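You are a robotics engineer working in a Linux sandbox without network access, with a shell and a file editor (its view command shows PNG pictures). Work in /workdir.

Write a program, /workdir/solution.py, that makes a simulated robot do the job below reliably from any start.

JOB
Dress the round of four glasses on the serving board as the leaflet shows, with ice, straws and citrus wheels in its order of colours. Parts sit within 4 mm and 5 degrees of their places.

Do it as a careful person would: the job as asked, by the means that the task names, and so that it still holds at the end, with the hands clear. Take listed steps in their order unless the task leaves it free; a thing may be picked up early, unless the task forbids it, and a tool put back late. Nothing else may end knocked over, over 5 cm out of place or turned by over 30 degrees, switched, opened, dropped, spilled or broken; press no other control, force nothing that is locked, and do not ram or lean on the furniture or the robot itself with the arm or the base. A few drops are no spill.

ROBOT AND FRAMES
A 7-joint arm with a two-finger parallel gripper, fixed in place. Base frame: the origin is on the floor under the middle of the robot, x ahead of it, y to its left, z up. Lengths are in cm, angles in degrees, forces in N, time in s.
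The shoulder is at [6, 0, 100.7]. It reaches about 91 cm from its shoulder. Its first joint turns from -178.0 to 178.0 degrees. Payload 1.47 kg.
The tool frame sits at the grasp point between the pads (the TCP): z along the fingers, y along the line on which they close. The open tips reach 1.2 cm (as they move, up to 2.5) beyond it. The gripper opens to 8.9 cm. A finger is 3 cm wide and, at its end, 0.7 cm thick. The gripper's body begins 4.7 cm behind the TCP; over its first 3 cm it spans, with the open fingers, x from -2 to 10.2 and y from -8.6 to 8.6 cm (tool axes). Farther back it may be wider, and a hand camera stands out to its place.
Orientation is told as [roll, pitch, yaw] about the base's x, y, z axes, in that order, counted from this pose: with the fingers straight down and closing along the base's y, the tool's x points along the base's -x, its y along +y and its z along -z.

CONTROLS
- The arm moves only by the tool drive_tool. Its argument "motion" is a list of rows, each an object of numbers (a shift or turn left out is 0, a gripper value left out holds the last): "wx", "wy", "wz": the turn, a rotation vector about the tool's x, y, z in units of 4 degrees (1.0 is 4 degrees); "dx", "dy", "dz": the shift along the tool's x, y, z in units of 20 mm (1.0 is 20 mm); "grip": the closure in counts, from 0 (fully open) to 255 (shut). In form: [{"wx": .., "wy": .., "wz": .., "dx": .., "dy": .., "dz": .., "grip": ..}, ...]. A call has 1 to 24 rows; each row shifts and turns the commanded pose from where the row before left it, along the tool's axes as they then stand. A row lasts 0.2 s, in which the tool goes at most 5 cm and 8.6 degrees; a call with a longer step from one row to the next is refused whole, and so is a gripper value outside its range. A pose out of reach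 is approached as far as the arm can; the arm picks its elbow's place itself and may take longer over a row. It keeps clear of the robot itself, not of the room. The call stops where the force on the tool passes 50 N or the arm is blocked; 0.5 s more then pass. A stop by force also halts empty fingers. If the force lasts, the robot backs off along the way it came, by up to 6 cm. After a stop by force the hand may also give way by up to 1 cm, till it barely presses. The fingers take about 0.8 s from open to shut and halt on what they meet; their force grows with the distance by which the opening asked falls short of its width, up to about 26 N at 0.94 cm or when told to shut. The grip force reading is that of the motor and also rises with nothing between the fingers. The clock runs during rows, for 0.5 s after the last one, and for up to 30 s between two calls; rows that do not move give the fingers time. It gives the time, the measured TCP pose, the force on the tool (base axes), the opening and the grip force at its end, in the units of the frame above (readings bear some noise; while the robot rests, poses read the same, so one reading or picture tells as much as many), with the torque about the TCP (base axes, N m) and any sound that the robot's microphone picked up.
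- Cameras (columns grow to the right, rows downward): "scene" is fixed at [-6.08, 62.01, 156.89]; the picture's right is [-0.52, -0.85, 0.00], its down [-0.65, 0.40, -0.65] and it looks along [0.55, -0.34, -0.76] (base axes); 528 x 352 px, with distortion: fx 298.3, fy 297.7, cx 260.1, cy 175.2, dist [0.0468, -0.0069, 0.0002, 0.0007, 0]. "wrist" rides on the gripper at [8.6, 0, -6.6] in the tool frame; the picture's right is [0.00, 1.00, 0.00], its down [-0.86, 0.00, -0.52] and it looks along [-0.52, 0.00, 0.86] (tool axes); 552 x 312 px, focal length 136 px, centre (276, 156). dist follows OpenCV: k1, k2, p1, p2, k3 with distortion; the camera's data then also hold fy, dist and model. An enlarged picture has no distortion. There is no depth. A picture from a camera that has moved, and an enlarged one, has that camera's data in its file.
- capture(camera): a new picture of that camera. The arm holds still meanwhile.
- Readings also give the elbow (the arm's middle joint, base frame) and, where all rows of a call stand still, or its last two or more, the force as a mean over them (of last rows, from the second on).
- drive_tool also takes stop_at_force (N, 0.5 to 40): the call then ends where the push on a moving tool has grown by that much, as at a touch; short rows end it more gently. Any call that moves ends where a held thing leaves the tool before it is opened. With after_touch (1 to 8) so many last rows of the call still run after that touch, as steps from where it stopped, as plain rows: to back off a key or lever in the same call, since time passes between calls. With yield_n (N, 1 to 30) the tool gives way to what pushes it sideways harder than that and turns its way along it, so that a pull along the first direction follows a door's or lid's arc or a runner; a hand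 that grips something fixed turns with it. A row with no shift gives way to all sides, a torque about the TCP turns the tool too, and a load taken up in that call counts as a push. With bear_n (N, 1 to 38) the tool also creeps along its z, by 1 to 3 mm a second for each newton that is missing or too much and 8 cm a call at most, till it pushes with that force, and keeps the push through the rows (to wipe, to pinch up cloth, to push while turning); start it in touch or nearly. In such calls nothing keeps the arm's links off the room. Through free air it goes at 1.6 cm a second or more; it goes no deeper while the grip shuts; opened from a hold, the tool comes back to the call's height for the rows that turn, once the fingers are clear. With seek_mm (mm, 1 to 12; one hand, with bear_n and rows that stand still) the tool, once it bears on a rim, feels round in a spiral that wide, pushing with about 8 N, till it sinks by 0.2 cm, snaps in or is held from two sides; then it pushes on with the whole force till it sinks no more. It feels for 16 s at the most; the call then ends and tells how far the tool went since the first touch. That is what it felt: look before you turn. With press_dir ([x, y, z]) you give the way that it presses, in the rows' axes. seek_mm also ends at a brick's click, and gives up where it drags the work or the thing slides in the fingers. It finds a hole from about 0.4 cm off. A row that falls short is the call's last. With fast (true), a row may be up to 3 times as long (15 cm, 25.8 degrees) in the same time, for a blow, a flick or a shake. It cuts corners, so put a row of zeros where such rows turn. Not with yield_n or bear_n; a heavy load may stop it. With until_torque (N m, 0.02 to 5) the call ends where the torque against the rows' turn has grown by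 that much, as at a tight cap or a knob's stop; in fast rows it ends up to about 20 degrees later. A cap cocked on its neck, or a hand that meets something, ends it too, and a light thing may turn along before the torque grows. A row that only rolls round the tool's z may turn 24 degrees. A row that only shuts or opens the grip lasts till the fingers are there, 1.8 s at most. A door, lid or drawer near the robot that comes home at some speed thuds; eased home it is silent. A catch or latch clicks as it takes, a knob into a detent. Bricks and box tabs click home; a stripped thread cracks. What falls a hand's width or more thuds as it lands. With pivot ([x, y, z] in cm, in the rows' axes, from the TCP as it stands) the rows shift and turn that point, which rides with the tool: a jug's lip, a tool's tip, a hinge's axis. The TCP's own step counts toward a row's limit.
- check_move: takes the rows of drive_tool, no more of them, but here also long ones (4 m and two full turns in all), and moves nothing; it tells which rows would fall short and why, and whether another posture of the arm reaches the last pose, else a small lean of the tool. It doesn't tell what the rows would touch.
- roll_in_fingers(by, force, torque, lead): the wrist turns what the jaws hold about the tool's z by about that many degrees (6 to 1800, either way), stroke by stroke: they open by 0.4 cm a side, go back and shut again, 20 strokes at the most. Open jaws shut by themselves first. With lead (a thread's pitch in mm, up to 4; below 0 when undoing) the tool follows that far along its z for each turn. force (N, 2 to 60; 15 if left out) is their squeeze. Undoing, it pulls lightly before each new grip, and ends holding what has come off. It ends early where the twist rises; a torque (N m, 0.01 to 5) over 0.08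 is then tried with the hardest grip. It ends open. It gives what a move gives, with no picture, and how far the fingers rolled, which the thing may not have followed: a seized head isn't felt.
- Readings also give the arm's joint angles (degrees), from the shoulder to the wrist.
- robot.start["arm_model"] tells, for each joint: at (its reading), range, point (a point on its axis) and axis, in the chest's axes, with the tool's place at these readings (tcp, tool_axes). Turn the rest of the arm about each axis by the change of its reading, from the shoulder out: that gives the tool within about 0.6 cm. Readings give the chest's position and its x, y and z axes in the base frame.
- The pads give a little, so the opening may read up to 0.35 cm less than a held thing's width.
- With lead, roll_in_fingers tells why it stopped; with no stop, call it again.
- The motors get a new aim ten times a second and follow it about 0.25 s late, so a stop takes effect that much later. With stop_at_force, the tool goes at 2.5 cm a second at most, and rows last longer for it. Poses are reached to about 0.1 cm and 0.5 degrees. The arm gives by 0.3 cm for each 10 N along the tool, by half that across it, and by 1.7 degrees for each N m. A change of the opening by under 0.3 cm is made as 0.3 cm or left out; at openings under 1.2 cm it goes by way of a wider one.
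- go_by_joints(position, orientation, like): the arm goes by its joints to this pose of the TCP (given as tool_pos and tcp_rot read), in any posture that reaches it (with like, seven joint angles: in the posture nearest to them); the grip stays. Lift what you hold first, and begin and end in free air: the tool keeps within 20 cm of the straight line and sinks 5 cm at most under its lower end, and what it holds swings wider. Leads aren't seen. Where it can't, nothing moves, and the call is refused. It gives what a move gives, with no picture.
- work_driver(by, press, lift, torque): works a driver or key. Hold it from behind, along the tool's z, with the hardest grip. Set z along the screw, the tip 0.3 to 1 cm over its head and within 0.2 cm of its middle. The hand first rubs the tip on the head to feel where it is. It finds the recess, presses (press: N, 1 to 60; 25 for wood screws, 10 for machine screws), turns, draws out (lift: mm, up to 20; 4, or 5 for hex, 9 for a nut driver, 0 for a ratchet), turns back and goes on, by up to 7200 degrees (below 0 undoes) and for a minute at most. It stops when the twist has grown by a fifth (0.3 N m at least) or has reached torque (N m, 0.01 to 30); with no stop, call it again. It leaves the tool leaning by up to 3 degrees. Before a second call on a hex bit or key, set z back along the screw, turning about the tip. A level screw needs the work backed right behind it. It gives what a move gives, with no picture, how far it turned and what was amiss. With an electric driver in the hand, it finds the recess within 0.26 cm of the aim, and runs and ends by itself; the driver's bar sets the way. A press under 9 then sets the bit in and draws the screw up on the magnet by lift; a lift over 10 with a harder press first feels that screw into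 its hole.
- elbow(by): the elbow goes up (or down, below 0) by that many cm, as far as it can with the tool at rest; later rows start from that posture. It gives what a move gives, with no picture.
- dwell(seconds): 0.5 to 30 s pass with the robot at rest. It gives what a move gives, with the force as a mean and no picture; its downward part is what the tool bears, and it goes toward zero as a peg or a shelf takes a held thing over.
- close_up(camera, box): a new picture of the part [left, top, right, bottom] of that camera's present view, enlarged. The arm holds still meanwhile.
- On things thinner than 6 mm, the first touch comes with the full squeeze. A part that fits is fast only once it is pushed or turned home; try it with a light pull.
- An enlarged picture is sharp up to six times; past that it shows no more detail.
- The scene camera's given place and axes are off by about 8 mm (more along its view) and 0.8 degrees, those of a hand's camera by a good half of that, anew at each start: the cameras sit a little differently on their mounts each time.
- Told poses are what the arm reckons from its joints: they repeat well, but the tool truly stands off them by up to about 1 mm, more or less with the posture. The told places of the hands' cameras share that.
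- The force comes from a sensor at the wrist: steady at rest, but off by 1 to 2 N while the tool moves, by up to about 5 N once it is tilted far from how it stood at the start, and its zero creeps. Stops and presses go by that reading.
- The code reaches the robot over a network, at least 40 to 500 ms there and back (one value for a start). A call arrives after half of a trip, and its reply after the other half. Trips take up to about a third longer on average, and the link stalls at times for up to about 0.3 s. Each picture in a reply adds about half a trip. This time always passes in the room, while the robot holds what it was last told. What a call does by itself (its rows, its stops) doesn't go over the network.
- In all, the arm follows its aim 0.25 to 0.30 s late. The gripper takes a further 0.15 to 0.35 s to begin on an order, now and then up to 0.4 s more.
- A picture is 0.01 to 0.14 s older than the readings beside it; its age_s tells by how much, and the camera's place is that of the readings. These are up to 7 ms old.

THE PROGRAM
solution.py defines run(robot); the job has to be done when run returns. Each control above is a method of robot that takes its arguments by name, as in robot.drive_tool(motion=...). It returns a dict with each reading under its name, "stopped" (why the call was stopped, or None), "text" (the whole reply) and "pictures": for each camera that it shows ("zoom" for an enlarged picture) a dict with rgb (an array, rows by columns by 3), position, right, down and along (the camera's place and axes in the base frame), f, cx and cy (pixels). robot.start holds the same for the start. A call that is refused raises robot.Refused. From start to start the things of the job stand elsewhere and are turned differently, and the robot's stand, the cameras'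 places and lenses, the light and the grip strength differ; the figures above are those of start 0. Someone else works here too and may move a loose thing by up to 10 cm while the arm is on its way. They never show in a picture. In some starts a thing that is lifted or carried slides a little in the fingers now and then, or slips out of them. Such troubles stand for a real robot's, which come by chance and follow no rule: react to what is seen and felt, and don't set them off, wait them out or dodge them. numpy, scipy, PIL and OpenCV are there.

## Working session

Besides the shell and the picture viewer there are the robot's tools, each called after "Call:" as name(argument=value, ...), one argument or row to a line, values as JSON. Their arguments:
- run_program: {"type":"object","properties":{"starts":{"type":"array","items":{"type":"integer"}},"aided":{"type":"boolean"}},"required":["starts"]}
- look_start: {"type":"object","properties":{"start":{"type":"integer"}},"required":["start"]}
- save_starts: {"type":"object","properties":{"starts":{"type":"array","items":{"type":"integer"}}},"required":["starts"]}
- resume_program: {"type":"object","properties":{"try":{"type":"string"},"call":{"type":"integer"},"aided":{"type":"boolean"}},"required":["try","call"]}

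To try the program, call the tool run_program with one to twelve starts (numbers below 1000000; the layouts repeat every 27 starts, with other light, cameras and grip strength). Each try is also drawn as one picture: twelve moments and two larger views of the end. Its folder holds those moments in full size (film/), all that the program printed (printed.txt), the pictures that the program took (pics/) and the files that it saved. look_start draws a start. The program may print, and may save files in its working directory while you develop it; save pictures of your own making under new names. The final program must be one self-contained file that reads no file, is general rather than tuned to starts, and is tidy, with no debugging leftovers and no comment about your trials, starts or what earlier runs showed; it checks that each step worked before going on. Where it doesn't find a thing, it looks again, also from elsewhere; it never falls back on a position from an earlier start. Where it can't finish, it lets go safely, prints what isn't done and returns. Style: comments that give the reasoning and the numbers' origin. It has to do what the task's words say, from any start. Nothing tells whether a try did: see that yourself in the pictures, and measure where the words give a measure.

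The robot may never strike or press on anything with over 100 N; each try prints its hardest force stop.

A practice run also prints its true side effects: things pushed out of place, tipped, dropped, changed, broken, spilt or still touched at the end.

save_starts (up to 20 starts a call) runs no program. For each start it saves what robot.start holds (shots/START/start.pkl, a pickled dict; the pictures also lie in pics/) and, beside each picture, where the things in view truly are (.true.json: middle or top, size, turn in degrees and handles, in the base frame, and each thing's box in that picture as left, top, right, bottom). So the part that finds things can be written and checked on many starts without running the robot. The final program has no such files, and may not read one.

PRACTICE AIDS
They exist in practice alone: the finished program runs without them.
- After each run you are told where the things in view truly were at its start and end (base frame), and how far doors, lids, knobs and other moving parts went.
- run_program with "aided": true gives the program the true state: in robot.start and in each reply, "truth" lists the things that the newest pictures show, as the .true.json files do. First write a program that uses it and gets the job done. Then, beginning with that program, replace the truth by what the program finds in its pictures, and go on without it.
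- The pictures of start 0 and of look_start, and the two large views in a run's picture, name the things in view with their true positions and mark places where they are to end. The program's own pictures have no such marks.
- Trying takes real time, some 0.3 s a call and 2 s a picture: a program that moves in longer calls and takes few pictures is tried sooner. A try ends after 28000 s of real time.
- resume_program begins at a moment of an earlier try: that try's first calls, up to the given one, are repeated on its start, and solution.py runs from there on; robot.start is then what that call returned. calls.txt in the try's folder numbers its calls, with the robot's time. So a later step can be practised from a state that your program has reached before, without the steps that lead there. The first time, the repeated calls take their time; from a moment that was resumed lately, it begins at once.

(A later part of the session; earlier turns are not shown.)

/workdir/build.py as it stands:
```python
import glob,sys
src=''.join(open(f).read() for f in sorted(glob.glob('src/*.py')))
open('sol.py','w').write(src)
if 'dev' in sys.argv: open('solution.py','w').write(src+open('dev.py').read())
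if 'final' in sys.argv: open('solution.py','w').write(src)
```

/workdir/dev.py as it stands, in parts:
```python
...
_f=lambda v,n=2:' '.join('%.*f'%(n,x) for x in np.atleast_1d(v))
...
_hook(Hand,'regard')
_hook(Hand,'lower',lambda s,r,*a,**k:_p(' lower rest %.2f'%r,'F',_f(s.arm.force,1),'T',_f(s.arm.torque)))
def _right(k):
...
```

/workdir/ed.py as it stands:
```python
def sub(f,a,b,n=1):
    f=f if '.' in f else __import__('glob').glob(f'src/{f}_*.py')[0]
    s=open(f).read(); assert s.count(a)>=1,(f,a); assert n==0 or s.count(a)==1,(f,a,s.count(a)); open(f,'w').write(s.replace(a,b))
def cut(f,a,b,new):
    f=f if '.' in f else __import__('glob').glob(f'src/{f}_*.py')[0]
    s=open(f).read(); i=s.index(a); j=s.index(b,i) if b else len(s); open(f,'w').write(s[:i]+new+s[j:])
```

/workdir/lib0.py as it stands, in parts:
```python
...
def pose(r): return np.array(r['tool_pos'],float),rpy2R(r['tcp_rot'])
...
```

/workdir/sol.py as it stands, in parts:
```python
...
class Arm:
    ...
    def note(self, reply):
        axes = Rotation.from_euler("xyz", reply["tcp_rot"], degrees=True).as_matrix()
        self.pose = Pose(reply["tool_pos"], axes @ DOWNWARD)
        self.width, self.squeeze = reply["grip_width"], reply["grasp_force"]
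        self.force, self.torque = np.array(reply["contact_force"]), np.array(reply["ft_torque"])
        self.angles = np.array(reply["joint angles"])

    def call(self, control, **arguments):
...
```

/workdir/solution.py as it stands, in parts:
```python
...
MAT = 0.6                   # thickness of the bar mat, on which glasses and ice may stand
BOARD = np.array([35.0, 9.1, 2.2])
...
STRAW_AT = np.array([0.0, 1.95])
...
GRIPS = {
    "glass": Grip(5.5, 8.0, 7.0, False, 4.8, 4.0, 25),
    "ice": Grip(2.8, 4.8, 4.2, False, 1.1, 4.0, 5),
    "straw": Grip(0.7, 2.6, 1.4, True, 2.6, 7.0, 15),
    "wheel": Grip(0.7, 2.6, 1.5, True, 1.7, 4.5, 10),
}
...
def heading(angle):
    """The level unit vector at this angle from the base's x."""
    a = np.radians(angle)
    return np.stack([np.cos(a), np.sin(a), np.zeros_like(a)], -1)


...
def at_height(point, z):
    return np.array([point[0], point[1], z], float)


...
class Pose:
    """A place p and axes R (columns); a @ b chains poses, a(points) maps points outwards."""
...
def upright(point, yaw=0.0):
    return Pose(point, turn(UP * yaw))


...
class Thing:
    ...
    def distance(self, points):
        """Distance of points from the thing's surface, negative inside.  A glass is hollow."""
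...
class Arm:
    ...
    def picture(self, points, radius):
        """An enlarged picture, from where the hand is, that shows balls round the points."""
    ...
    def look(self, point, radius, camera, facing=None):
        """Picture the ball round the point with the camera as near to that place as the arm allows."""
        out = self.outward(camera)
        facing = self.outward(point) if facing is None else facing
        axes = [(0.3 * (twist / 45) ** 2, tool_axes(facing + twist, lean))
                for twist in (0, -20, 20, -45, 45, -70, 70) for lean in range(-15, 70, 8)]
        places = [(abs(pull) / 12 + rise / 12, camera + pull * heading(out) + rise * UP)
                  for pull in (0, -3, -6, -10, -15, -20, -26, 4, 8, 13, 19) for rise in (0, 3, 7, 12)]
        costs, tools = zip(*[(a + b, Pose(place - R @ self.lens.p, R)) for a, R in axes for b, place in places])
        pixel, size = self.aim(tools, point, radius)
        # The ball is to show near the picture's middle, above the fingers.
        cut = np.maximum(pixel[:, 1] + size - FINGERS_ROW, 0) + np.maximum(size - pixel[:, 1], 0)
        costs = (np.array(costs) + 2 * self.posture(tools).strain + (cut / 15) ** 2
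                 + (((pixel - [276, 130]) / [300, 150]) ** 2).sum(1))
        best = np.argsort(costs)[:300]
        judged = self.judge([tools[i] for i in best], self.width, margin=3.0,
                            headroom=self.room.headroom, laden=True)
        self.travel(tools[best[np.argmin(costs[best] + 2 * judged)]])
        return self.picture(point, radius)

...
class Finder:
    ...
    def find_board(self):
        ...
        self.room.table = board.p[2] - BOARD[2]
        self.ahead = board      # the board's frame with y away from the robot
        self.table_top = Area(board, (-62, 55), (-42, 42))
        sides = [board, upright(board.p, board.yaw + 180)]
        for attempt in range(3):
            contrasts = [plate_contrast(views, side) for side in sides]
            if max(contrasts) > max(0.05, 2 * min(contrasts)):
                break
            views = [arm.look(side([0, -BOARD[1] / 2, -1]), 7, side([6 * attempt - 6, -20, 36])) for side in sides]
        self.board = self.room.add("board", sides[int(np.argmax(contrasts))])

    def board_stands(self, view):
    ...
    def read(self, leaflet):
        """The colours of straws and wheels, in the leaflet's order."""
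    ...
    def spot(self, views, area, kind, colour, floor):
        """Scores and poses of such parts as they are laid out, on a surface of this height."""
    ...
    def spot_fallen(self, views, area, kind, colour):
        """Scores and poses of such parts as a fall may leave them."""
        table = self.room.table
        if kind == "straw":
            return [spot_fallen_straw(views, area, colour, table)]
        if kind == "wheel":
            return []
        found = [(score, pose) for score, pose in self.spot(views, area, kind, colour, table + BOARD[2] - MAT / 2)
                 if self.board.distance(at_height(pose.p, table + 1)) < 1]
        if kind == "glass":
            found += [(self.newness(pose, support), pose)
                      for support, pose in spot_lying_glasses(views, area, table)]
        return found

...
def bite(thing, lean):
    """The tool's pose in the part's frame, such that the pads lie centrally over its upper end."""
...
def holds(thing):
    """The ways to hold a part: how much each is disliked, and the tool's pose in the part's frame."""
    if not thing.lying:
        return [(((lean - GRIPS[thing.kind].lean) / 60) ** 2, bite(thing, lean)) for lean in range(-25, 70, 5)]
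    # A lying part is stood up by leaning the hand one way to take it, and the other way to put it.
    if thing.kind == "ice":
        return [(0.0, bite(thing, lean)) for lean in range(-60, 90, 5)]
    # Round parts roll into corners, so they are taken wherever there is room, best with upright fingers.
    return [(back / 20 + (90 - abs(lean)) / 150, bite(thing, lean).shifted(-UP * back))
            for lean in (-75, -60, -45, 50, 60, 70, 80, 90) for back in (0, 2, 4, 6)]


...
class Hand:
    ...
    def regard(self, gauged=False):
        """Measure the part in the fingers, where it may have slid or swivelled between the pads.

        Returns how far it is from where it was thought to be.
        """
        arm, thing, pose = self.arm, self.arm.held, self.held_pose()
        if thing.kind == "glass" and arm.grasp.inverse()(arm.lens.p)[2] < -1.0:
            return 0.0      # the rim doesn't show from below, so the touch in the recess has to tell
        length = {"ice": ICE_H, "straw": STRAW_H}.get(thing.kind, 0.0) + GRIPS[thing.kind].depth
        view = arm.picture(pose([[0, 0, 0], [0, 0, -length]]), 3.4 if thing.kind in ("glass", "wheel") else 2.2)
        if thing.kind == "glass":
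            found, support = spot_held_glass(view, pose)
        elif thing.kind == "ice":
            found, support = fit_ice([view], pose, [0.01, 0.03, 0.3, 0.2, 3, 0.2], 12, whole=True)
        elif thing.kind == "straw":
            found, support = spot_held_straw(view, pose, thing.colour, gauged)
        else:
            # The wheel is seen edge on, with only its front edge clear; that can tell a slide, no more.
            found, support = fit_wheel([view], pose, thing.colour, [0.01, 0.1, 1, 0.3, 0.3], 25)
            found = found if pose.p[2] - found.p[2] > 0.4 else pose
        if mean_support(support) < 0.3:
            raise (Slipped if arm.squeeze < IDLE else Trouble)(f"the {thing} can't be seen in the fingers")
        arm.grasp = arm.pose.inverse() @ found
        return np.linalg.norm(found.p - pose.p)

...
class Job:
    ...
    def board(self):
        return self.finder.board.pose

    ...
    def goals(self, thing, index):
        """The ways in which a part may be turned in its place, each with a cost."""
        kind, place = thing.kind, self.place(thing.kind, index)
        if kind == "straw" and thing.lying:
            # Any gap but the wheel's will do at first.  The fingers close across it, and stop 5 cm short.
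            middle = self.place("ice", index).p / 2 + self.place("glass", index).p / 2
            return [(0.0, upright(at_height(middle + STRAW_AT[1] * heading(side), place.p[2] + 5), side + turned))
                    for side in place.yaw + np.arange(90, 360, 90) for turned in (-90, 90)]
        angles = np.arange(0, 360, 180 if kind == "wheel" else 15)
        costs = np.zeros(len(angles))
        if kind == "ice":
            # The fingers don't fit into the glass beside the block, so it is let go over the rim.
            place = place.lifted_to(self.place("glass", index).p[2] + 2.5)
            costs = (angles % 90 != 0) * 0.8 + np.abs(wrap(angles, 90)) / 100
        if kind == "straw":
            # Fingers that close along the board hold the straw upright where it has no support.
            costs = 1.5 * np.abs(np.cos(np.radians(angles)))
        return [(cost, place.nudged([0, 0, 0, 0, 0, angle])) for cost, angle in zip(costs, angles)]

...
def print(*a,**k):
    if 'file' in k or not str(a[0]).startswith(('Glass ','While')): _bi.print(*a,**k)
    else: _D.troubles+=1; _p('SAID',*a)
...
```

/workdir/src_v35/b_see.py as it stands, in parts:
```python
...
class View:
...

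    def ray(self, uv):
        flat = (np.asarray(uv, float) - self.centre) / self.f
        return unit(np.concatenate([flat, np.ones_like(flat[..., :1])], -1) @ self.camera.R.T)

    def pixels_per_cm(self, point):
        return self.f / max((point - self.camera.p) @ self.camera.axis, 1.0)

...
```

```bash
cd /workdir && python - <<'E'
from ed import *
sub('g','''        costs, tools = zip(*[(a + b, Pose(place - R @ self.lens.p, R)) for a, R in axes for b, place in places])
''','''        costs, tools = zip(*[(a + b, Pose(place - R @ self.lens.p, R))
                             for a, R in axes for b, place in places])
''')
sub('h','''            views = [arm.look(side([0, -BOARD[1] / 2, -1]), 7, side([6 * attempt - 6, -20, 36])) for side in sides]
''','''            views = [arm.look(side([0, -BOARD[1] / 2, -1]), 7, side([6 * attempt - 6, -20, 36]))
                     for side in sides]
''')
sub('h','''        found = [(score, pose) for score, pose in self.spot(views, area, kind, colour, table + BOARD[2] - MAT / 2)
                 if self.board.distance(at_height(pose.p, table + 1)) < 1]
''','''        raised = self.spot(views, area, kind, colour, table + BOARD[2] - MAT / 2)
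        found = [(score, pose) for score, pose in raised
                 if self.board.distance(at_height(pose.p, table + 1)) < 1]
''')
sub('i','''        return [(((lean - GRIPS[thing.kind].lean) / 60) ** 2, bite(thing, lean)) for lean in range(-25, 70, 5)]
''','''        return [(((lean - GRIPS[thing.kind].lean) / 60) ** 2, bite(thing, lean))
                for lean in range(-25, 70, 5)]
''')
sub('i','''        view = arm.picture(pose([[0, 0, 0], [0, 0, -length]]), 3.4 if thing.kind in ("glass", "wheel") else 2.2)
''','''        radius = 3.4 if thing.kind in ("glass", "wheel") else 2.2
        view = arm.picture(pose([[0, 0, 0], [0, 0, -length]]), radius)
''')
sub('j','''            return [(0.0, upright(at_height(middle + STRAW_AT[1] * heading(side), place.p[2] + 5), side + turned))
''','''            middle = at_height(middle, place.p[2] + 5)
            return [(0.0, upright(middle + STRAW_AT[1] * heading(side), side + turned))
''')
E
python build.py final && awk 'length>110' solution.py; wc solution.py; python -c "import solution"; python -m pyflakes solution.py 2>&1 | head; grep -n -i -E "truth|start [0-9]|trial|debug|run [0-9]" solution.py; python - <<'E'
import ast,re
src=open('/workdir/solution.py').read(); t=ast.parse(src)
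names=[n.name for n in ast.walk(t) if isinstance(n,(ast.FunctionDef,ast.ClassDef))]+[x.id for n in t.body if isinstance(n,ast.Assign) for tg in n.targets for x in ast.walk(tg) if isinstance(x,ast.Name)]
print([n for n in names if len(re.findall(r'\b'+n+r'\b',src))<2])
attrs=set(re.findall(r'self\.(\w+)',src)); print([a for a in attrs if len(re.findall(r'\b'+a+r'\b',src))<2])
E
```

```text
  2424  15108 119746 solution.py
python3.13: No module named pyflakes
['__matmul__', '__call__', 'ray', '__str__']
['torque']
```

```bash
cd /workdir && python - <<'E'
from ed import *
cut('b','    def ray(self, uv):','    def pixels_per_cm','')
sub('g','''        self.force, self.torque = np.array(reply["contact_force"]), np.array(reply["ft_torque"])
        self.angles = np.array(reply["joint angles"])
''','''        self.force, self.angles = np.array(reply["contact_force"]), np.array(reply["joint angles"])
''')
s=open('dev.py').read().replace(",'T',_f(s.arm.torque)",""); open('dev.py','w').write(s)
E
sed -n 34,50p src/b_see.py; python build.py dev && python -c "import solution"
```

```text
    def clear(self, uv):
        """Whether these pixels show the room rather than the fingers."""
        free = np.ones(uv.shape[:-1], bool)
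        if self.fingers is not None:
            free = sample(self.fingers, uv) < 0.5
        return free

    def pixels_per_cm(self, point):
        return self.f / max((point - self.camera.p) @ self.camera.axis, 1.0)

    def map(self, name):
        """A channel of the picture; logarithms make contrasts independent of the exposure."""
        if name not in self.maps:
            r, g, b = cv2.split(self.colours)
            self.maps[name] = {"light": (r + g + b) / 3, "red": r - g, "blue": b,
                               "pale": b - r, "icy": b - r / 2}[name]
```

Call:
run_program(
  starts=[1000,1001,1002,1003,1005,1006,1007,1010,1011,1013,1016,1018],
  aided=true,
)

```text
start 1000: the program ran to its end; ended at 1077 s after 653 calls; force stops 0; side effects: none; picture: runs/037_start1000/film.png
truly, at the start (base frame, cm): serving board middle [67.5, -3.6, 75.1], turned 95.0 degrees; collins glass middle [77.3, 19.7, 81.0], turned -146.0 degrees; long ice block middle [55.4, 12.5, 78.4], turned 80.0 degrees; cocktail straw middle [57.9, -35.9, 84.3], turned 86.0 degrees; lime wheel middle [62.3, -29.2, 78.4], turned -94.0 degrees; collins glass middle [57.9, 33.3, 81.3], turned 90.0 degrees; long ice block middle [42.7, -4.8, 78.4], turned 15.0 degrees; cocktail straw middle [45.9, -35.0, 84.3], turned 86.0 degrees; orange wheel middle [48.4, -28.2, 78.4], turned -94.0 degrees; collins glass middle [65.8, 21.7, 81.3], turned -21.0 degrees; long ice block middle [43.8, -21.2, 78.4], turned 117.0 degrees; cocktail straw middle [63.8, -36.3, 84.3], turned 86.0 degrees; collins glass middle [81.0, 32.6, 80.7], turned -75.0 degrees; long ice block middle [57.1, -8.8, 78.4], turned -102.0 degrees; cocktail straw middle [51.9, -35.5, 84.3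], turned 86.0 degrees; lemon wheel middle [55.4, -28.7, 78.4], turned -94.0 degrees
truly, at the end (base frame, cm): serving board middle [67.5, -3.6, 75.1], turned 95.0 degrees; collins glass middle [67.1, 0.7, 81.9], turned -59.0 degrees; long ice block middle [67.0, 0.6, 80.8], turned -175.0 degrees; cocktail straw middle [66.5, -16.5, 85.9], turned 113.0 degrees; lime wheel middle [68.3, -13.8, 88.1], turned -86.0 degrees; collins glass middle [68.4, -16.4, 81.9], turned -86.0 degrees; long ice block middle [68.4, -16.3, 80.8], turned 97.0 degrees; cocktail straw middle [65.9, -7.9, 85.9], turned 123.0 degrees; orange wheel middle [67.6, -5.2, 88.1], turned -86.0 degrees; collins glass middle [67.8, -7.7, 81.9], turned 88.0 degrees; long ice block middle [67.8, -7.8, 80.8], turned -85.0 degrees; cocktail straw middle [65.2, 0.5, 85.9], turned 112.0 degrees; collins glass middle [66.3, 9.1, 81.9], turned 170.0 degrees; long ice block middle [66.2, 9.1, 80.8], turned 6.0 degrees; cocktail straw middle [64.4, 8.9, 85.9], turned 113.0 degrees; lemon wheel middle [66.2, 11.7, 88.1], turned -85.0 degrees
The round is dressed.
calls 652 troubles 3 clock 1077 real 1032

start 1001: the program ran to its end; ended at 1066 s after 706 calls; force stops 0; side effects: none; picture: runs/037_start1001/film.png
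truly, at the start (base frame, cm): serving board middle [50.0, -7.5, 75.1], turned -90.0 degrees; collins glass middle [62.1, 37.9, 81.0], turned -44.0 degrees; long ice block middle [60.1, -10.5, 78.4], turned 148.0 degrees; cocktail straw middle [50.0, -38.0, 84.3], turned 91.0 degrees; lime wheel middle [53.9, -31.0, 78.4], turned -89.0 degrees; collins glass middle [28.4, 12.8, 80.7], turned 94.0 degrees; long ice block middle [42.0, 4.7, 78.4], turned 104.0 degrees; cocktail straw middle [38.0, -38.2, 84.3], turned 91.0 degrees; orange wheel middle [39.9, -31.2, 78.4], turned -89.0 degrees; collins glass middle [38.0, 29.4, 81.3], turned -79.0 degrees; long ice block middle [41.0, -20.9, 78.4], turned 72.0 degrees; cocktail straw middle [56.0, -38.0, 84.3], turned 91.0 degrees; collins glass middle [61.3, 22.7, 81.3], turned -57.0 degrees; long ice block middle [46.0, -44.7, 78.4], turned 167.0 degrees; cocktail straw middle [44.0, -38.1, 84.3], turned 91.0 degrees; lemon wheel middle [46.9, -31.1, 78.4], turned -89.0 degrees
truly, at the end (base frame, cm): serving board middle [49.9, -7.5, 75.1], turned -90.0 degrees; collins glass middle [49.8, -20.2, 81.9], turned -151.0 degrees; long ice block middle [49.9, -11.6, 80.8], turned 90.0 degrees; cocktail straw middle [51.9, 5.3, 85.9], turned 133.0 degrees; lime wheel middle [49.8, 2.6, 88.1], turned 90.0 degrees; collins glass middle [49.8, 5.2, 81.9], turned -27.0 degrees; long ice block middle [49.8, 5.3, 80.8], turned 0.0 degrees; cocktail straw middle [51.8, -3.3, 85.9], turned 143.0 degrees; orange wheel middle [49.9, -5.7, 88.1], turned 91.0 degrees; collins glass middle [49.9, -3.2, 81.9], turned 87.0 degrees; long ice block middle [49.9, -3.2, 80.8], turned -88.0 degrees; cocktail straw middle [52.0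, -11.7, 85.9], turned 133.0 degrees; collins glass middle [49.9, -11.7, 81.9], turned 153.0 degrees; long ice block middle [49.8, -20.3, 80.8], turned 90.0 degrees; cocktail straw middle [51.7, -20.1, 85.9], turned 129.0 degrees; lemon wheel middle [49.9, -22.8, 88.1], turned 91.0 degrees
The round is dressed.
calls 705 troubles 0 clock 1066 real 1043

start 1002: the program ran to its end; ended at 1108 s after 652 calls; force stops 0; side effects: none; picture: runs/037_start1002/film.png
truly, at the start (base frame, cm): serving board middle [41.0, 38.2, 75.1], turned -47.0 degrees; collins glass middle [24.3, 55.7, 81.3], turned 170.0 degrees; long ice block middle [32.2, 33.0, 78.4], turned 110.0 degrees; cocktail straw middle [70.3, 16.8, 84.3], turned 140.0 degrees; lime wheel middle [67.5, 24.3, 78.4], turned -40.0 degrees; collins glass middle [15.5, 63.8, 81.3], turned -63.0 degrees; long ice block middle [9.8, 40.4, 75.4], turned 43.0 degrees; cocktail straw middle [62.6, 7.6, 84.3], turned 140.0 degrees; orange wheel middle [58.5, 13.6, 78.4], turned -40.0 degrees; collins glass middle [8.4, 54.2, 81.3], turned -7.0 degrees; long ice block middle [51.2, 1.8, 78.4], turned -11.0 degrees; cocktail straw middle [74.2, 21.4, 84.3], turned 140.0 degrees; collins glass middle [28.3, 67.4, 81.3], turned 11.0 degrees; long ice block middle [47.8, 46.7, 78.4], turned -152.0 degrees; cocktail straw middle [66.5, 12.2, 84.3], turned 140.0 degrees; lemon wheel middle [63.0, 19.0, 78.4], turned -40.0 degrees
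truly, at the end (base frame, cm): serving board middle [41.0, 38.2, 75.1], turned -47.0 degrees; collins glass middle [38.0, 41.4, 81.9], turned 5.0 degrees; long ice block middle [32.1, 47.3, 80.8], turned 44.0 degrees; cocktail straw middle [33.6, 48.8, 85.9], turned 177.0 degrees; lime wheel middle [33.9, 45.7, 88.1], turned 133.0 degrees; collins glass middle [43.9, 35.1, 81.9], turned -154.0 degrees; long ice block middle [49.7, 28.9, 80.8], turned 134.0 degrees; cocktail straw middle [39.5, 42.7, 85.9], turned -173.0 degrees; orange wheel middle [39.8, 39.5, 88.1], turned 134.0 degrees; collins glass middle [32.1, 47.4, 81.9], turned 172.0 degrees; long ice block middle [38.0, 41.2, 80.8], turned -48.0 degrees; cocktail straw middle [45.3, 36.5, 85.9], turned 156.0 degrees; collins glass middle [49.7, 28.9, 81.9], turned -110.0 degrees; long ice block middle [43.9, 35.0, 80.8], turned -46.0 degrees; cocktail straw middle [51.1, 30.2, 85.9], turned -173.0 degrees; lemon wheel middle [51.5, 27.1, 88.1], turned 134.0 degrees
The round is dressed.
calls 652 troubles 1 clock 1108 real 1039

start 1003: the program ran to its end; ended at 951 s after 618 calls; force stops 0; side effects: none; picture: runs/037_start1003/film.png
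truly, at the start (base frame, cm): serving board middle [43.2, 40.8, 75.1], turned -42.0 degrees; collins glass middle [12.2, 41.3, 80.7], turned 58.0 degrees; long ice block middle [51.6, 45.3, 78.4], turned 140.0 degrees; cocktail straw middle [65.7, 15.3, 84.3], turned 134.0 degrees; lime wheel middle [63.6, 23.1, 78.4], turned -46.0 degrees; collins glass middle [8.2, 54.2, 81.3], turned -152.0 degrees; long ice block middle [58.9, 38.2, 78.4], turned -120.0 degrees; cocktail straw middle [57.1, 6.9, 84.3], turned 134.0 degrees; orange wheel middle [53.6, 13.3, 78.4], turned -46.0 degrees; collins glass middle [20.6, 55.1, 81.3], turned -91.0 degrees; long ice block middle [42.1, 57.4, 78.4], turned -136.0 degrees; cocktail straw middle [69.9, 19.5, 84.3], turned 134.0 degrees; collins glass middle [35.5, 65.8, 81.1], turned -6.0 degrees; long ice block middle [35.0, 19.5, 78.4], turned 6.0 degrees; cocktail straw middle [61.4, 11.1, 84.3], turned 134.0 degrees; lemon wheel middle [58.6, 18.2, 78.4], turned -46.0 degrees
truly, at the end (base frame, cm): serving board middle [43.2, 40.8, 75.1], turned -42.0 degrees; collins glass middle [33.7, 49.2, 81.9], turned -135.0 degrees; long ice block middle [40.1, 43.5, 80.8], turned 49.0 degrees; cocktail straw middle [35.0, 50.8, 85.9], turned 167.0 degrees; lime wheel middle [35.6, 47.5, 88.1], turned 138.0 degrees; collins glass middle [40.0, 43.5, 81.9], turned 31.0 degrees; long ice block middle [46.2, 37.8, 80.8], turned 138.0 degrees; cocktail straw middle [41.3, 45.0, 85.9], turned 166.0 degrees; orange wheel middle [42.0, 41.8, 88.1], turned 138.0 degrees; collins glass middle [46.3, 37.9, 81.9], turned 108.0 degrees; long ice block middle [52.5, 32.2, 80.8], turned 138.0 degrees; cocktail straw middle [47.6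, 39.4, 85.9], turned 156.0 degrees; collins glass middle [52.7, 32.3, 81.9], turned -107.0 degrees; long ice block middle [33.6, 49.2, 80.8], turned -42.0 degrees; cocktail straw middle [54.0, 33.8, 85.9], turned 170.0 degrees; lemon wheel middle [54.7, 30.5, 88.1], turned 138.0 degrees
The round is dressed.
calls 618 troubles 0 clock 951 real 949

start 1005: the program ran to its end; ended at 1123 s after 725 calls; force stops 0; side effects: none; picture: runs/037_start1005/film.png
truly, at the start (base frame, cm): serving board middle [47.4, -8.3, 75.1], turned -86.0 degrees; collins glass middle [36.3, 30.9, 81.3], turned -59.0 degrees; long ice block middle [50.2, 15.9, 79.0], turned -44.0 degrees; cocktail straw middle [52.2, -42.9, 84.3], turned 82.0 degrees; lime wheel middle [57.2, -36.5, 78.4], turned -98.0 degrees; collins glass middle [46.5, 28.8, 81.3], turned -138.0 degrees; long ice block middle [59.0, -12.0, 78.4], turned 84.0 degrees; cocktail straw middle [40.3, -41.2, 84.3], turned 82.0 degrees; orange wheel middle [43.3, -34.5, 78.4], turned -98.0 degrees; collins glass middle [60.3, 6.6, 80.7], turned -167.0 degrees; long ice block middle [33.4, -34.2, 78.4], turned 15.0 degrees; cocktail straw middle [58.2, -43.7, 84.3], turned 82.0 degrees; collins glass middle [59.0, 17.4, 81.3], turned 168.0 degrees; long ice block middle [27.4, 15.3, 75.4], turned -109.0 degrees; cocktail straw middle [46.3, -42.0, 84.3], turned 82.0 degrees; lemon wheel middle [50.2, -35.5, 78.4], turned -98.0 degrees
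truly, at the end (base frame, cm): serving board middle [47.4, -8.3, 75.1], turned -86.0 degrees; collins glass middle [48.4, -21.0, 81.9], turned -34.0 degrees; long ice block middle [47.1, -4.1, 80.8], turned -176.0 degrees; cocktail straw middle [48.3, 4.5, 85.9], turned 134.0 degrees; lime wheel middle [46.7, 1.9, 88.1], turned 95.0 degrees; collins glass middle [46.4, 4.4, 81.9], turned 39.0 degrees; long ice block middle [47.6, -12.5, 80.8], turned 5.0 degrees; cocktail straw middle [49.1, -3.9, 85.9], turned 139.0 degrees; orange wheel middle [47.4, -6.6, 88.1], turned 94.0 degrees; collins glass middle [47.1, -4.0, 81.9], turned 152.0 degrees; long ice block middle [46.4, 4.4, 80.8], turned 4.0 degrees; cocktail straw middle [49.5, -12.3, 85.9], turned 131.0 degrees; collins glass middle [47.7, -12.5, 81.9], turned 113.0 degrees; long ice block middle [48.3, -21.0, 80.8], turned 5.0 degrees; cocktail straw middle [50.4, -20.8, 85.9], turned 132.0 degrees; lemon wheel middle [48.6, -23.5, 88.1], turned 94.0 degrees
The round is dressed.
calls 724 troubles 2 clock 1122 real 1034

start 1006: the program ran to its end; ended at 950 s after 616 calls; force stops 0; side effects: none; picture: runs/037_start1006/film.png
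truly, at the start (base frame, cm): serving board middle [44.4, 39.4, 75.1], turned -43.0 degrees; collins glass middle [4.9, 53.3, 81.1], turned -86.0 degrees; long ice block middle [53.5, 49.5, 78.4], turned 177.0 degrees; cocktail straw middle [72.7, 18.4, 84.3], turned 142.0 degrees; lime wheel middle [69.5, 25.9, 78.4], turned -38.0 degrees; collins glass middle [24.9, 62.6, 81.3], turned -156.0 degrees; long ice block middle [14.2, 48.2, 79.0], turned -165.0 degrees; cocktail straw middle [65.3, 8.9, 84.3], turned 142.0 degrees; orange wheel middle [61.0, 14.8, 78.4], turned -38.0 degrees; collins glass middle [35.4, 66.3, 81.1], turned -65.0 degrees; long ice block middle [37.5, 34.4, 78.4], turned -107.0 degrees; cocktail straw middle [76.3, 23.2, 84.3], turned 142.0 degrees; collins glass middle [21.4, 53.3, 81.3], turned 14.0 degrees; long ice block middle [54.4, 5.1, 78.4], turned -19.0 degrees; cocktail straw middle [69.0, 13.7, 84.3], turned 142.0 degrees; lemon wheel middle [65.3, 20.3, 78.4], turned -38.0 degrees
truly, at the end (base frame, cm): serving board middle [44.4, 39.4, 75.1], turned -43.0 degrees; collins glass middle [35.0, 48.1, 81.9], turned -158.0 degrees; long ice block middle [53.7, 30.7, 80.8], turned 47.0 degrees; cocktail straw middle [36.3, 49.5, 85.9], turned 167.0 degrees; lime wheel middle [37.0, 46.4, 88.1], turned 138.0 degrees; collins glass middle [47.5, 36.5, 81.9], turned 116.0 degrees; long ice block middle [47.4, 36.5, 80.8], turned 47.0 degrees; cocktail straw middle [42.7, 43.7, 85.9], turned -169.0 degrees; orange wheel middle [43.2, 40.6, 88.1], turned 137.0 degrees; collins glass middle [53.7, 30.7, 81.9], turned -179.0 degrees; long ice block middle [35.1, 48.0, 80.8], turned 137.0 degrees; cocktail straw middle [48.9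, 37.8, 85.9], turned 169.0 degrees; collins glass middle [41.3, 42.3, 81.9], turned -148.0 degrees; long ice block middle [41.3, 42.2, 80.8], turned -43.0 degrees; cocktail straw middle [55.0, 32.0, 85.9], turned -169.0 degrees; lemon wheel middle [55.6, 29.0, 88.1], turned 137.0 degrees
The round is dressed.
calls 616 troubles 0 clock 950 real 932

start 1007: the program ran to its end; ended at 1173 s after 851 calls; force stops 0; side effects: none; picture: runs/037_start1007/film.png
truly, at the start (base frame, cm): serving board middle [53.7, -11.3, 75.1], turned -84.0 degrees; collins glass middle [39.2, 7.8, 81.1], turned -88.0 degrees; long ice block middle [44.0, -21.4, 78.4], turned 92.0 degrees; cocktail straw middle [41.5, -43.4, 84.3], turned 90.0 degrees; lime wheel middle [45.5, -36.4, 78.4], turned -90.0 degrees; collins glass middle [66.9, 22.6, 80.7], turned 131.0 degrees; long ice block middle [38.6, 24.6, 79.0], turned -57.0 degrees; cocktail straw middle [29.5, -43.3, 84.3], turned 90.0 degrees; orange wheel middle [31.5, -36.3, 78.4], turned -90.0 degrees; collins glass middle [28.4, 18.2, 81.0], turned -16.0 degrees; long ice block middle [30.2, 3.6, 75.4], turned -114.0 degrees; cocktail straw middle [47.5, -43.4, 84.3], turned 90.0 degrees; collins glass middle [56.5, 16.4, 81.3], turned 145.0 degrees; long ice block middle [48.8, -51.2, 78.4], turned -175.0 degrees; cocktail straw middle [35.5, -43.4, 84.3], turned 90.0 degrees; lemon wheel middle [38.5, -36.4, 78.4], turned -90.0 degrees
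truly, at the end (base frame, cm): serving board middle [53.7, -11.3, 75.1], turned -84.0 degrees; collins glass middle [53.2, -7.0, 81.9], turned -66.0 degrees; long ice block middle [53.2, -7.0, 80.8], turned 96.0 degrees; cocktail straw middle [54.3, 1.6, 85.9], turned 150.0 degrees; lime wheel middle [52.7, -1.1, 88.1], turned 96.0 degrees; collins glass middle [55.0, -23.9, 81.9], turned 62.0 degrees; long ice block middle [52.4, 1.3, 80.8], turned -174.0 degrees; cocktail straw middle [55.0, -6.9, 85.9], turned 150.0 degrees; orange wheel middle [53.5, -9.6, 88.1], turned -84.0 degrees; collins glass middle [52.4, 1.5, 81.9], turned -136.0 degrees; long ice block middle [54.9, -24.0, 80.8], turned 97.0 degrees; cocktail straw middle [56.1, -15.3, 85.9], turned 136.0 degrees; collins glass middle [54.1, -15.5, 81.9], turned 92.0 degrees; long ice block middle [54.0, -15.5, 80.8], turned 96.0 degrees; cocktail straw middle [57.0, -23.7, 85.9], turned -138.0 degrees; lemon wheel middle [55.3, -26.4, 88.1], turned 98.0 degrees
The round is dressed.
calls 850 troubles 3 clock 1172 real 1204

start 1010: the program ran to its end; ended at 1283 s after 854 calls; force stops 0; side effects: hb straw3 on the floor; picture: runs/037_start1010/film.png
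truly, at the start (base frame, cm): serving board middle [44.0, 45.2, 75.1], turned -48.0 degrees; collins glass middle [21.1, 52.4, 81.1], turned -101.0 degrees; long ice block middle [27.6, 68.7, 79.0], turned -133.0 degrees; cocktail straw middle [65.5, 19.0, 84.3], turned 132.0 degrees; lime wheel middle [63.7, 26.8, 78.4], turned -48.0 degrees; collins glass middle [44.7, 67.6, 80.7], turned 4.0 degrees; long ice block middle [28.5, 30.7, 78.4], turned 12.0 degrees; cocktail straw middle [56.6, 10.9, 84.3], turned 132.0 degrees; orange wheel middle [53.4, 17.4, 78.4], turned -48.0 degrees; collins glass middle [7.3, 58.8, 81.3], turned 44.0 degrees; long ice block middle [54.7, 47.7, 78.4], turned 96.0 degrees; cocktail straw middle [69.9, 23.0, 84.3], turned 132.0 degrees; collins glass middle [19.9, 71.7, 81.3], turned 86.0 degrees; long ice block middle [26.0, 53.1, 75.4], turned 17.0 degrees; cocktail straw middle [61.0, 14.9, 84.3], turned 132.0 degrees; lemon wheel middle [58.6, 22.1, 78.4], turned -48.0 degrees
truly, at the end (base frame, cm): serving board middle [44.0, 45.2, 75.1], turned -48.0 degrees; collins glass middle [35.5, 54.6, 81.9], turned 107.0 degrees; long ice block middle [46.8, 42.1, 80.8], turned -48.0 degrees; cocktail straw middle [36.9, 55.9, 85.9], turned 135.0 degrees; lime wheel middle [37.3, 52.8, 88.1], turned 133.0 degrees; collins glass middle [52.6, 35.9, 81.9], turned -89.0 degrees; long ice block middle [35.5, 54.6, 80.8], turned -47.0 degrees; cocktail straw middle [42.5, 49.7, 85.9], turned 160.0 degrees; orange wheel middle [42.9, 46.6, 88.1], turned 131.0 degrees; collins glass middle [41.2, 48.4, 81.9], turned -139.0 degrees; long ice block middle [41.1, 48.3, 80.8], turned 43.0 degrees; cocktail straw middle [48.5, 43.5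, 85.9], turned 154.0 degrees; collins glass middle [47.0, 42.1, 81.9], turned -36.0 degrees; long ice block middle [26.0, 53.1, 75.4], turned 17.0 degrees; cocktail straw middle [34.9, 1.1, 0.3], turned 117.0 degrees; lemon wheel middle [54.3, 34.1, 88.1], turned 131.0 degrees
Not done: the ice of place 4.
Not done: the straw of place 4.
calls 853 troubles 18 clock 1282 real 1200

start 1011: the program ran to its end; ended at 963 s after 607 calls; force stops 0; side effects: none; picture: runs/037_start1011/film.png
truly, at the start (base frame, cm): serving board middle [53.7, 1.3, 75.1], turned -100.0 degrees; collins glass middle [39.6, 25.9, 81.3], turned 9.0 degrees; long ice block middle [27.9, 5.5, 78.4], turned 139.0 degrees; cocktail straw middle [48.6, -31.0, 84.3], turned 98.0 degrees; lime wheel middle [51.6, -23.5, 78.4], turned -82.0 degrees; collins glass middle [33.9, 41.1, 81.3], turned -103.0 degrees; long ice block middle [37.6, -15.3, 78.4], turned -5.0 degrees; cocktail straw middle [36.7, -32.7, 84.3], turned 98.0 degrees; orange wheel middle [37.7, -25.5, 78.4], turned -82.0 degrees; collins glass middle [58.1, 40.0, 81.1], turned -123.0 degrees; long ice block middle [29.2, -3.8, 78.4], turned -1.0 degrees; cocktail straw middle [54.5, -30.2, 84.3], turned 98.0 degrees; collins glass middle [67.1, 32.9, 80.7], turned 116.0 degrees; long ice block middle [28.2, -35.6, 78.4], turned -97.0 degrees; cocktail straw middle [42.6, -31.8, 84.3], turned 98.0 degrees; lemon wheel middle [44.6, -24.5, 78.4], turned -82.0 degrees
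truly, at the end (base frame, cm): serving board middle [53.7, 1.3, 75.1], turned -100.0 degrees; collins glass middle [55.7, 13.9, 81.9], turned 179.0 degrees; long ice block middle [55.8, 13.9, 80.8], turned -11.0 degrees; cocktail straw middle [57.5, 13.5, 85.9], turned 135.0 degrees; lime wheel middle [55.4, 11.3, 88.1], turned 80.0 degrees; collins glass middle [54.4, 5.6, 81.9], turned 172.0 degrees; long ice block middle [53.0, -2.9, 80.8], turned -100.0 degrees; cocktail straw middle [56.2, 5.3, 85.9], turned 135.0 degrees; orange wheel middle [54.0, 3.1, 88.1], turned -99.0 degrees; collins glass middle [53.0, -2.8, 81.9], turned 106.0 degrees; long ice block middle [54.4, 5.5, 80.8], turned -10.0 degrees; cocktail straw middle [54.9, -3.2, 85.9], turned 118.0 degrees; collins glass middle [51.6, -11.4, 81.9], turned -28.0 degrees; long ice block middle [51.5, -11.4, 80.8], turned -101.0 degrees; cocktail straw middle [53.4, -11.7, 85.9], turned 135.0 degrees; lemon wheel middle [51.1, -13.9, 88.1], turned 80.0 degrees
The round is dressed.
calls 607 troubles 0 clock 962 real 922

start 1013: the program ran to its end; ended at 969 s after 679 calls; force stops 0; side effects: none; picture: runs/037_start1013/film.png
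truly, at the start (base frame, cm): serving board middle [50.0, -7.5, 75.1], turned -90.0 degrees; collins glass middle [39.9, 18.3, 81.3], turned 86.0 degrees; long ice block middle [41.7, -22.8, 78.4], turned 29.0 degrees; cocktail straw middle [60.0, -42.6, 84.3], turned 87.0 degrees; lime wheel middle [64.3, -35.8, 78.4], turned -93.0 degrees; collins glass middle [32.5, 31.3, 81.3], turned -37.0 degrees; long ice block middle [61.9, -6.9, 78.4], turned -158.0 degrees; cocktail straw middle [48.0, -42.0, 84.3], turned 87.0 degrees; orange wheel middle [50.3, -35.1, 78.4], turned -93.0 degrees; collins glass middle [63.6, 8.1, 80.7], turned 142.0 degrees; long ice block middle [26.6, -20.1, 78.4], turned -47.0 degrees; cocktail straw middle [66.0, -42.9, 84.3], turned 87.0 degrees; collins glass middle [63.9, 21.5, 80.7], turned -28.0 degrees; long ice block middle [57.7, -1.1, 78.4], turned 9.0 degrees; cocktail straw middle [54.0, -42.3, 84.3], turned 87.0 degrees; lemon wheel middle [57.3, -35.4, 78.4], turned -93.0 degrees
truly, at the end (base frame, cm): serving board middle [50.0, -7.5, 75.1], turned -90.0 degrees; collins glass middle [49.9, 5.4, 81.9], turned 72.0 degrees; long ice block middle [49.9, -3.3, 80.8], turned -90.0 degrees; cocktail straw middle [51.7, 5.1, 85.9], turned 133.0 degrees; lime wheel middle [50.0, 2.8, 88.1], turned 91.0 degrees; collins glass middle [49.9, -3.2, 81.9], turned 114.0 degrees; long ice block middle [50.0, -20.2, 80.8], turned 91.0 degrees; cocktail straw middle [51.7, -3.3, 85.9], turned 145.0 degrees; orange wheel middle [50.0, -5.8, 88.1], turned 90.0 degrees; collins glass middle [50.0, -11.8, 81.9], turned -9.0 degrees; long ice block middle [49.9, 5.3, 80.8], turned -90.0 degrees; cocktail straw middle [52.0, -11.7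, 85.9], turned 127.0 degrees; collins glass middle [50.0, -20.2, 81.9], turned -176.0 degrees; long ice block middle [49.9, -11.8, 80.8], turned -89.0 degrees; cocktail straw middle [51.9, -20.3, 85.9], turned 144.0 degrees; lemon wheel middle [50.1, -22.8, 88.1], turned 90.0 degrees
The round is dressed.
calls 678 troubles 0 clock 969 real 981

start 1016: the program ran to its end; ended at 944 s after 649 calls; force stops 0; side effects: none; picture: runs/037_start1016/film.png
truly, at the start (base frame, cm): serving board middle [43.1, 41.4, 75.1], turned -45.0 degrees; collins glass middle [9.9, 49.6, 80.7], turned 172.0 degrees; long ice block middle [56.3, 44.5, 78.4], turned -122.0 degrees; cocktail straw middle [68.6, 17.5, 84.3], turned 151.0 degrees; lime wheel middle [64.4, 24.4, 78.4], turned -29.0 degrees; collins glass middle [25.7, 61.4, 81.3], turned -102.0 degrees; long ice block middle [44.7, 62.0, 78.4], turned 36.0 degrees; cocktail straw middle [62.7, 7.0, 84.3], turned 151.0 degrees; orange wheel middle [57.6, 12.2, 78.4], turned -29.0 degrees; collins glass middle [35.3, 76.4, 80.7], turned 178.0 degrees; long ice block middle [19.0, 38.4, 75.4], turned 166.0 degrees; cocktail straw middle [71.5, 22.7, 84.3], turned 151.0 degrees; collins glass middle [38.0, 60.0, 81.0], turned -140.0 degrees; long ice block middle [42.8, 17.6, 78.4], turned 22.0 degrees; cocktail straw middle [65.7, 12.3, 84.3], turned 151.0 degrees; lemon wheel middle [61.0, 18.3, 78.4], turned -29.0 degrees
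truly, at the end (base frame, cm): serving board middle [43.1, 41.4, 75.1], turned -45.0 degrees; collins glass middle [33.9, 50.4, 81.9], turned 112.0 degrees; long ice block middle [40.0, 44.4, 80.8], turned 135.0 degrees; cocktail straw middle [35.2, 51.8, 85.9], turned 165.0 degrees; lime wheel middle [35.7, 48.6, 88.1], turned 135.0 degrees; collins glass middle [40.0, 44.5, 81.9], turned 109.0 degrees; long ice block middle [46.0, 38.4, 80.8], turned -43.0 degrees; cocktail straw middle [41.3, 45.9, 85.9], turned -171.0 degrees; orange wheel middle [41.8, 42.7, 88.1], turned 135.0 degrees; collins glass middle [52.1, 32.5, 81.9], turned -151.0 degrees; long ice block middle [52.2, 32.4, 80.8], turned -134.0 degrees; cocktail straw middle [47.4, 39.7, 85.9], turned 174.0 degrees; collins glass middle [46.0, 38.4, 81.9], turned 113.0 degrees; long ice block middle [33.9, 50.3, 80.8], turned -45.0 degrees; cocktail straw middle [53.4, 33.8, 85.9], turned -171.0 degrees; lemon wheel middle [53.9, 30.7, 88.1], turned 136.0 degrees
The round is dressed.
calls 649 troubles 0 clock 944 real 949

start 1018: the program ran to its end; ended at 942 s after 698 calls; force stops 0; side effects: none; picture: runs/037_start1018/film.png
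truly, at the start (base frame, cm): serving board middle [48.6, 37.1, 75.1], turned -39.0 degrees; collins glass middle [36.0, 80.9, 80.7], turned -115.0 degrees; long ice block middle [32.7, 64.4, 79.0], turned -42.0 degrees; cocktail straw middle [69.2, 12.8, 84.3], turned 142.0 degrees; lime wheel middle [66.1, 20.3, 78.4], turned -38.0 degrees; collins glass middle [24.9, 65.8, 81.3], turned 117.0 degrees; long ice block middle [62.5, 42.0, 78.4], turned -48.0 degrees; cocktail straw middle [61.9, 3.3, 84.3], turned 142.0 degrees; orange wheel middle [57.5, 9.2, 78.4], turned -38.0 degrees; collins glass middle [20.0, 40.2, 80.7], turned -62.0 degrees; long ice block middle [25.0, 51.5, 79.0], turned -113.0 degrees; cocktail straw middle [72.9, 17.6, 84.3], turned 142.0 degrees; collins glass middle [11.9, 49.2, 81.1], turned -61.0 degrees; long ice block middle [80.9, 14.5, 78.4], turned -123.0 degrees; cocktail straw middle [65.5, 8.1, 84.3], turned 142.0 degrees; lemon wheel middle [61.8, 14.7, 78.4], turned -38.0 degrees
truly, at the end (base frame, cm): serving board middle [48.6, 37.1, 75.1], turned -39.0 degrees; collins glass middle [58.5, 29.0, 81.9], turned -79.0 degrees; long ice block middle [45.4, 39.5, 80.8], turned -130.0 degrees; cocktail straw middle [40.1, 46.5, 85.9], turned 175.0 degrees; lime wheel middle [40.9, 43.6, 88.1], turned 140.0 degrees; collins glass middle [52.1, 34.5, 81.9], turned -12.0 degrees; long ice block middle [51.9, 34.4, 80.8], turned -129.0 degrees; cocktail straw middle [46.7, 41.4, 85.9], turned -155.0 degrees; orange wheel middle [47.4, 38.2, 88.1], turned 141.0 degrees; collins glass middle [38.9, 45.1, 81.9], turned 123.0 degrees; long ice block middle [38.8, 45.1, 80.8], turned 140.0 degrees; cocktail straw middle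 [53.2, 35.8, 85.9], turned -165.0 degrees; collins glass middle [45.4, 39.8, 81.9], turned -129.0 degrees; long ice block middle [58.5, 29.0, 80.8], turned 141.0 degrees; cocktail straw middle [59.7, 30.4, 85.9], turned -166.0 degrees; lemon wheel middle [60.6, 27.5, 88.1], turned 140.0 degrees
The round is dressed.
calls 698 troubles 0 clock 942 real 981
```

```bash
cd /workdir; python ev.py 037; python ev2.py 037 | tail -8; grep -E "SAID|STOP" runs/037_*/log.txt | cut -c15-170 | grep -v start1010 | grep -v "^1010"
```

```text
037_start1000 ok  glass 0.09 0.24 0.16 0.10 | ice 0.23 0.31 0.17 0.29 yaw 2 | straw 0.17 0.11 0.04 0.06 | wheel 0.12 0.06 0.04 yaw 1
037_start1001 ok  glass 0.12 0.12 0.07 0.07 | ice 0.18 0.05 0.11 0.05 yaw 2 | straw 0.07 0.07 0.16 0.21 | wheel 0.11 0.15 0.05 yaw 1
037_start1002 ok  glass 0.15 0.05 0.24 0.06 | ice 0.20 0.12 0.05 0.08 yaw 1 | straw 0.14 0.07 0.08 0.02 | wheel 0.19 0.12 0.13 yaw 1
037_start1003 ok  glass 0.14 0.16 0.10 0.06 | ice 0.14 0.12 0.11 0.08 yaw 1 | straw 0.04 0.10 0.06 0.08 | wheel 0.11 0.11 0.10 yaw 0
037_start1005 ok  glass 0.12 0.12 0.08 0.06 | ice 0.10 0.05 0.02 0.11 yaw 1 | straw 0.17 0.06 0.18 0.18 | wheel 0.08 0.13 0.17 yaw 1
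037_start1006 ok  glass 0.09 0.05 0.06 0.05 | ice 0.08 0.08 0.10 0.08 yaw 0 | straw 0.11 0.08 0.14 0.14 | wheel 0.08 0.08 0.07 yaw 1
037_start1007 ok  glass 0.10 0.10 0.13 0.07 | ice 0.09 0.15 0.03 0.06 yaw 1 | straw 0.02 0.20 0.03 0.08 | wheel 0.12 0.07 0.17 yaw 2
037_start1010 BAD glass 0.10 0.19 0.08 0.17 | ice 0.13 0.11 0.02 10.94 yaw 25 ORDER [2, 0, 1, 0] | straw 0.08 0.11 0.26 94.78 | wheel 0.11 0.17 0.31 yaw 1
037_start1011 ok  glass 0.22 0.13 0.11 0.19 | ice 0.03 0.14 0.06 0.20 yaw 1 | straw 0.33 0.22 0.03 0.11 | wheel 0.06 0.18 0.11 yaw 1
037_start1013 ok  glass 0.19 0.12 0.07 0.07 | ice 0.05 0.11 0.05 0.05 yaw 1 | straw 0.29 0.25 0.07 0.07 | wheel 0.15 0.05 0.11 yaw 1
037_start1016 ok  glass 0.19 0.14 0.13 0.12 | ice 0.07 0.08 0.18 0.12 yaw 2 | straw 0.26 0.21 0.11 0.10 | wheel 0.22 0.19 0.16 yaw 1
037_start1018 ok  glass 0.09 0.22 0.22 0.12 | ice 0.26 0.08 0.18 0.05 yaw 1 | straw 0.23 0.21 0.16 0.19 | wheel 0.22 0.10 0.09 yaw 1
glass                48 mean [-0.02 -0.  ] sd [0.08 0.07] top [0.17 0.17 0.19 0.23]
glass rel            48 mean [0. 0.] sd [0. 0.] top [0. 0. 0. 0.]
ice b                47 mean [-0.1  -0.12] sd [0.76 1.15] top [0.26 0.26 0.37 9.45]
ice b rel            47 mean [-0.09 -0.11] sd [0.77 1.15] top [0.21 0.23 0.23 9.53]
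cocktail straw       48 mean [ 0.29 -0.83] sd [1.96 5.48] top [ 0.24  0.25  0.27 40.76]
cocktail straw rel   48 mean [ 0.3  -0.83] sd [1.97 5.49] top [ 0.18  0.25  0.34 40.87]
wheel                36 mean [-0.06  0.03] sd [0.09 0.07] top [0.18 0.18 0.19 0.25]
wheel rel            36 mean [-0.04  0.04] sd [0.05 0.07] top [0.13 0.15 0.17 0.19]
1000/log.txt:[482 p126 806s] SAID Glass 4: the straw met the rim or the ice.
1000/log.txt:[496 p129 829s] SAID Glass 4: the straw met the rim or the ice.
1000/log.txt:[510 p132 853s] SAID Glass 4: the straw met the rim or the ice.
1002/log.txt:[386 p102 676s] SAID Glass 4: the glass has shifted in its recess.
1005/log.txt:[72 p24 102s] STOP stopped in row 5: the held thing left the tool; the commanded pose is now the measured one
1005/log.txt:[72 p24 102s] SAID Glass 1: the glass slipped out of the fingers.
1005/log.txt:[93 p31 135s] STOP stopped in row 4: the held thing left the tool; the commanded pose is now the measured one
1005/log.txt:[93 p31 135s] SAID Glass 1: the glass slipped out of the fingers.
1007/log.txt:[114 p26 144s] SAID Glass 1: the glass would not go into its recess.
1007/log.txt:[157 p28 194s] SAID Glass 1: the glass would not go into its recess.
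1007/log.txt:[200 p30 244s] SAID Glass 1: the glass would not go into its recess.
```

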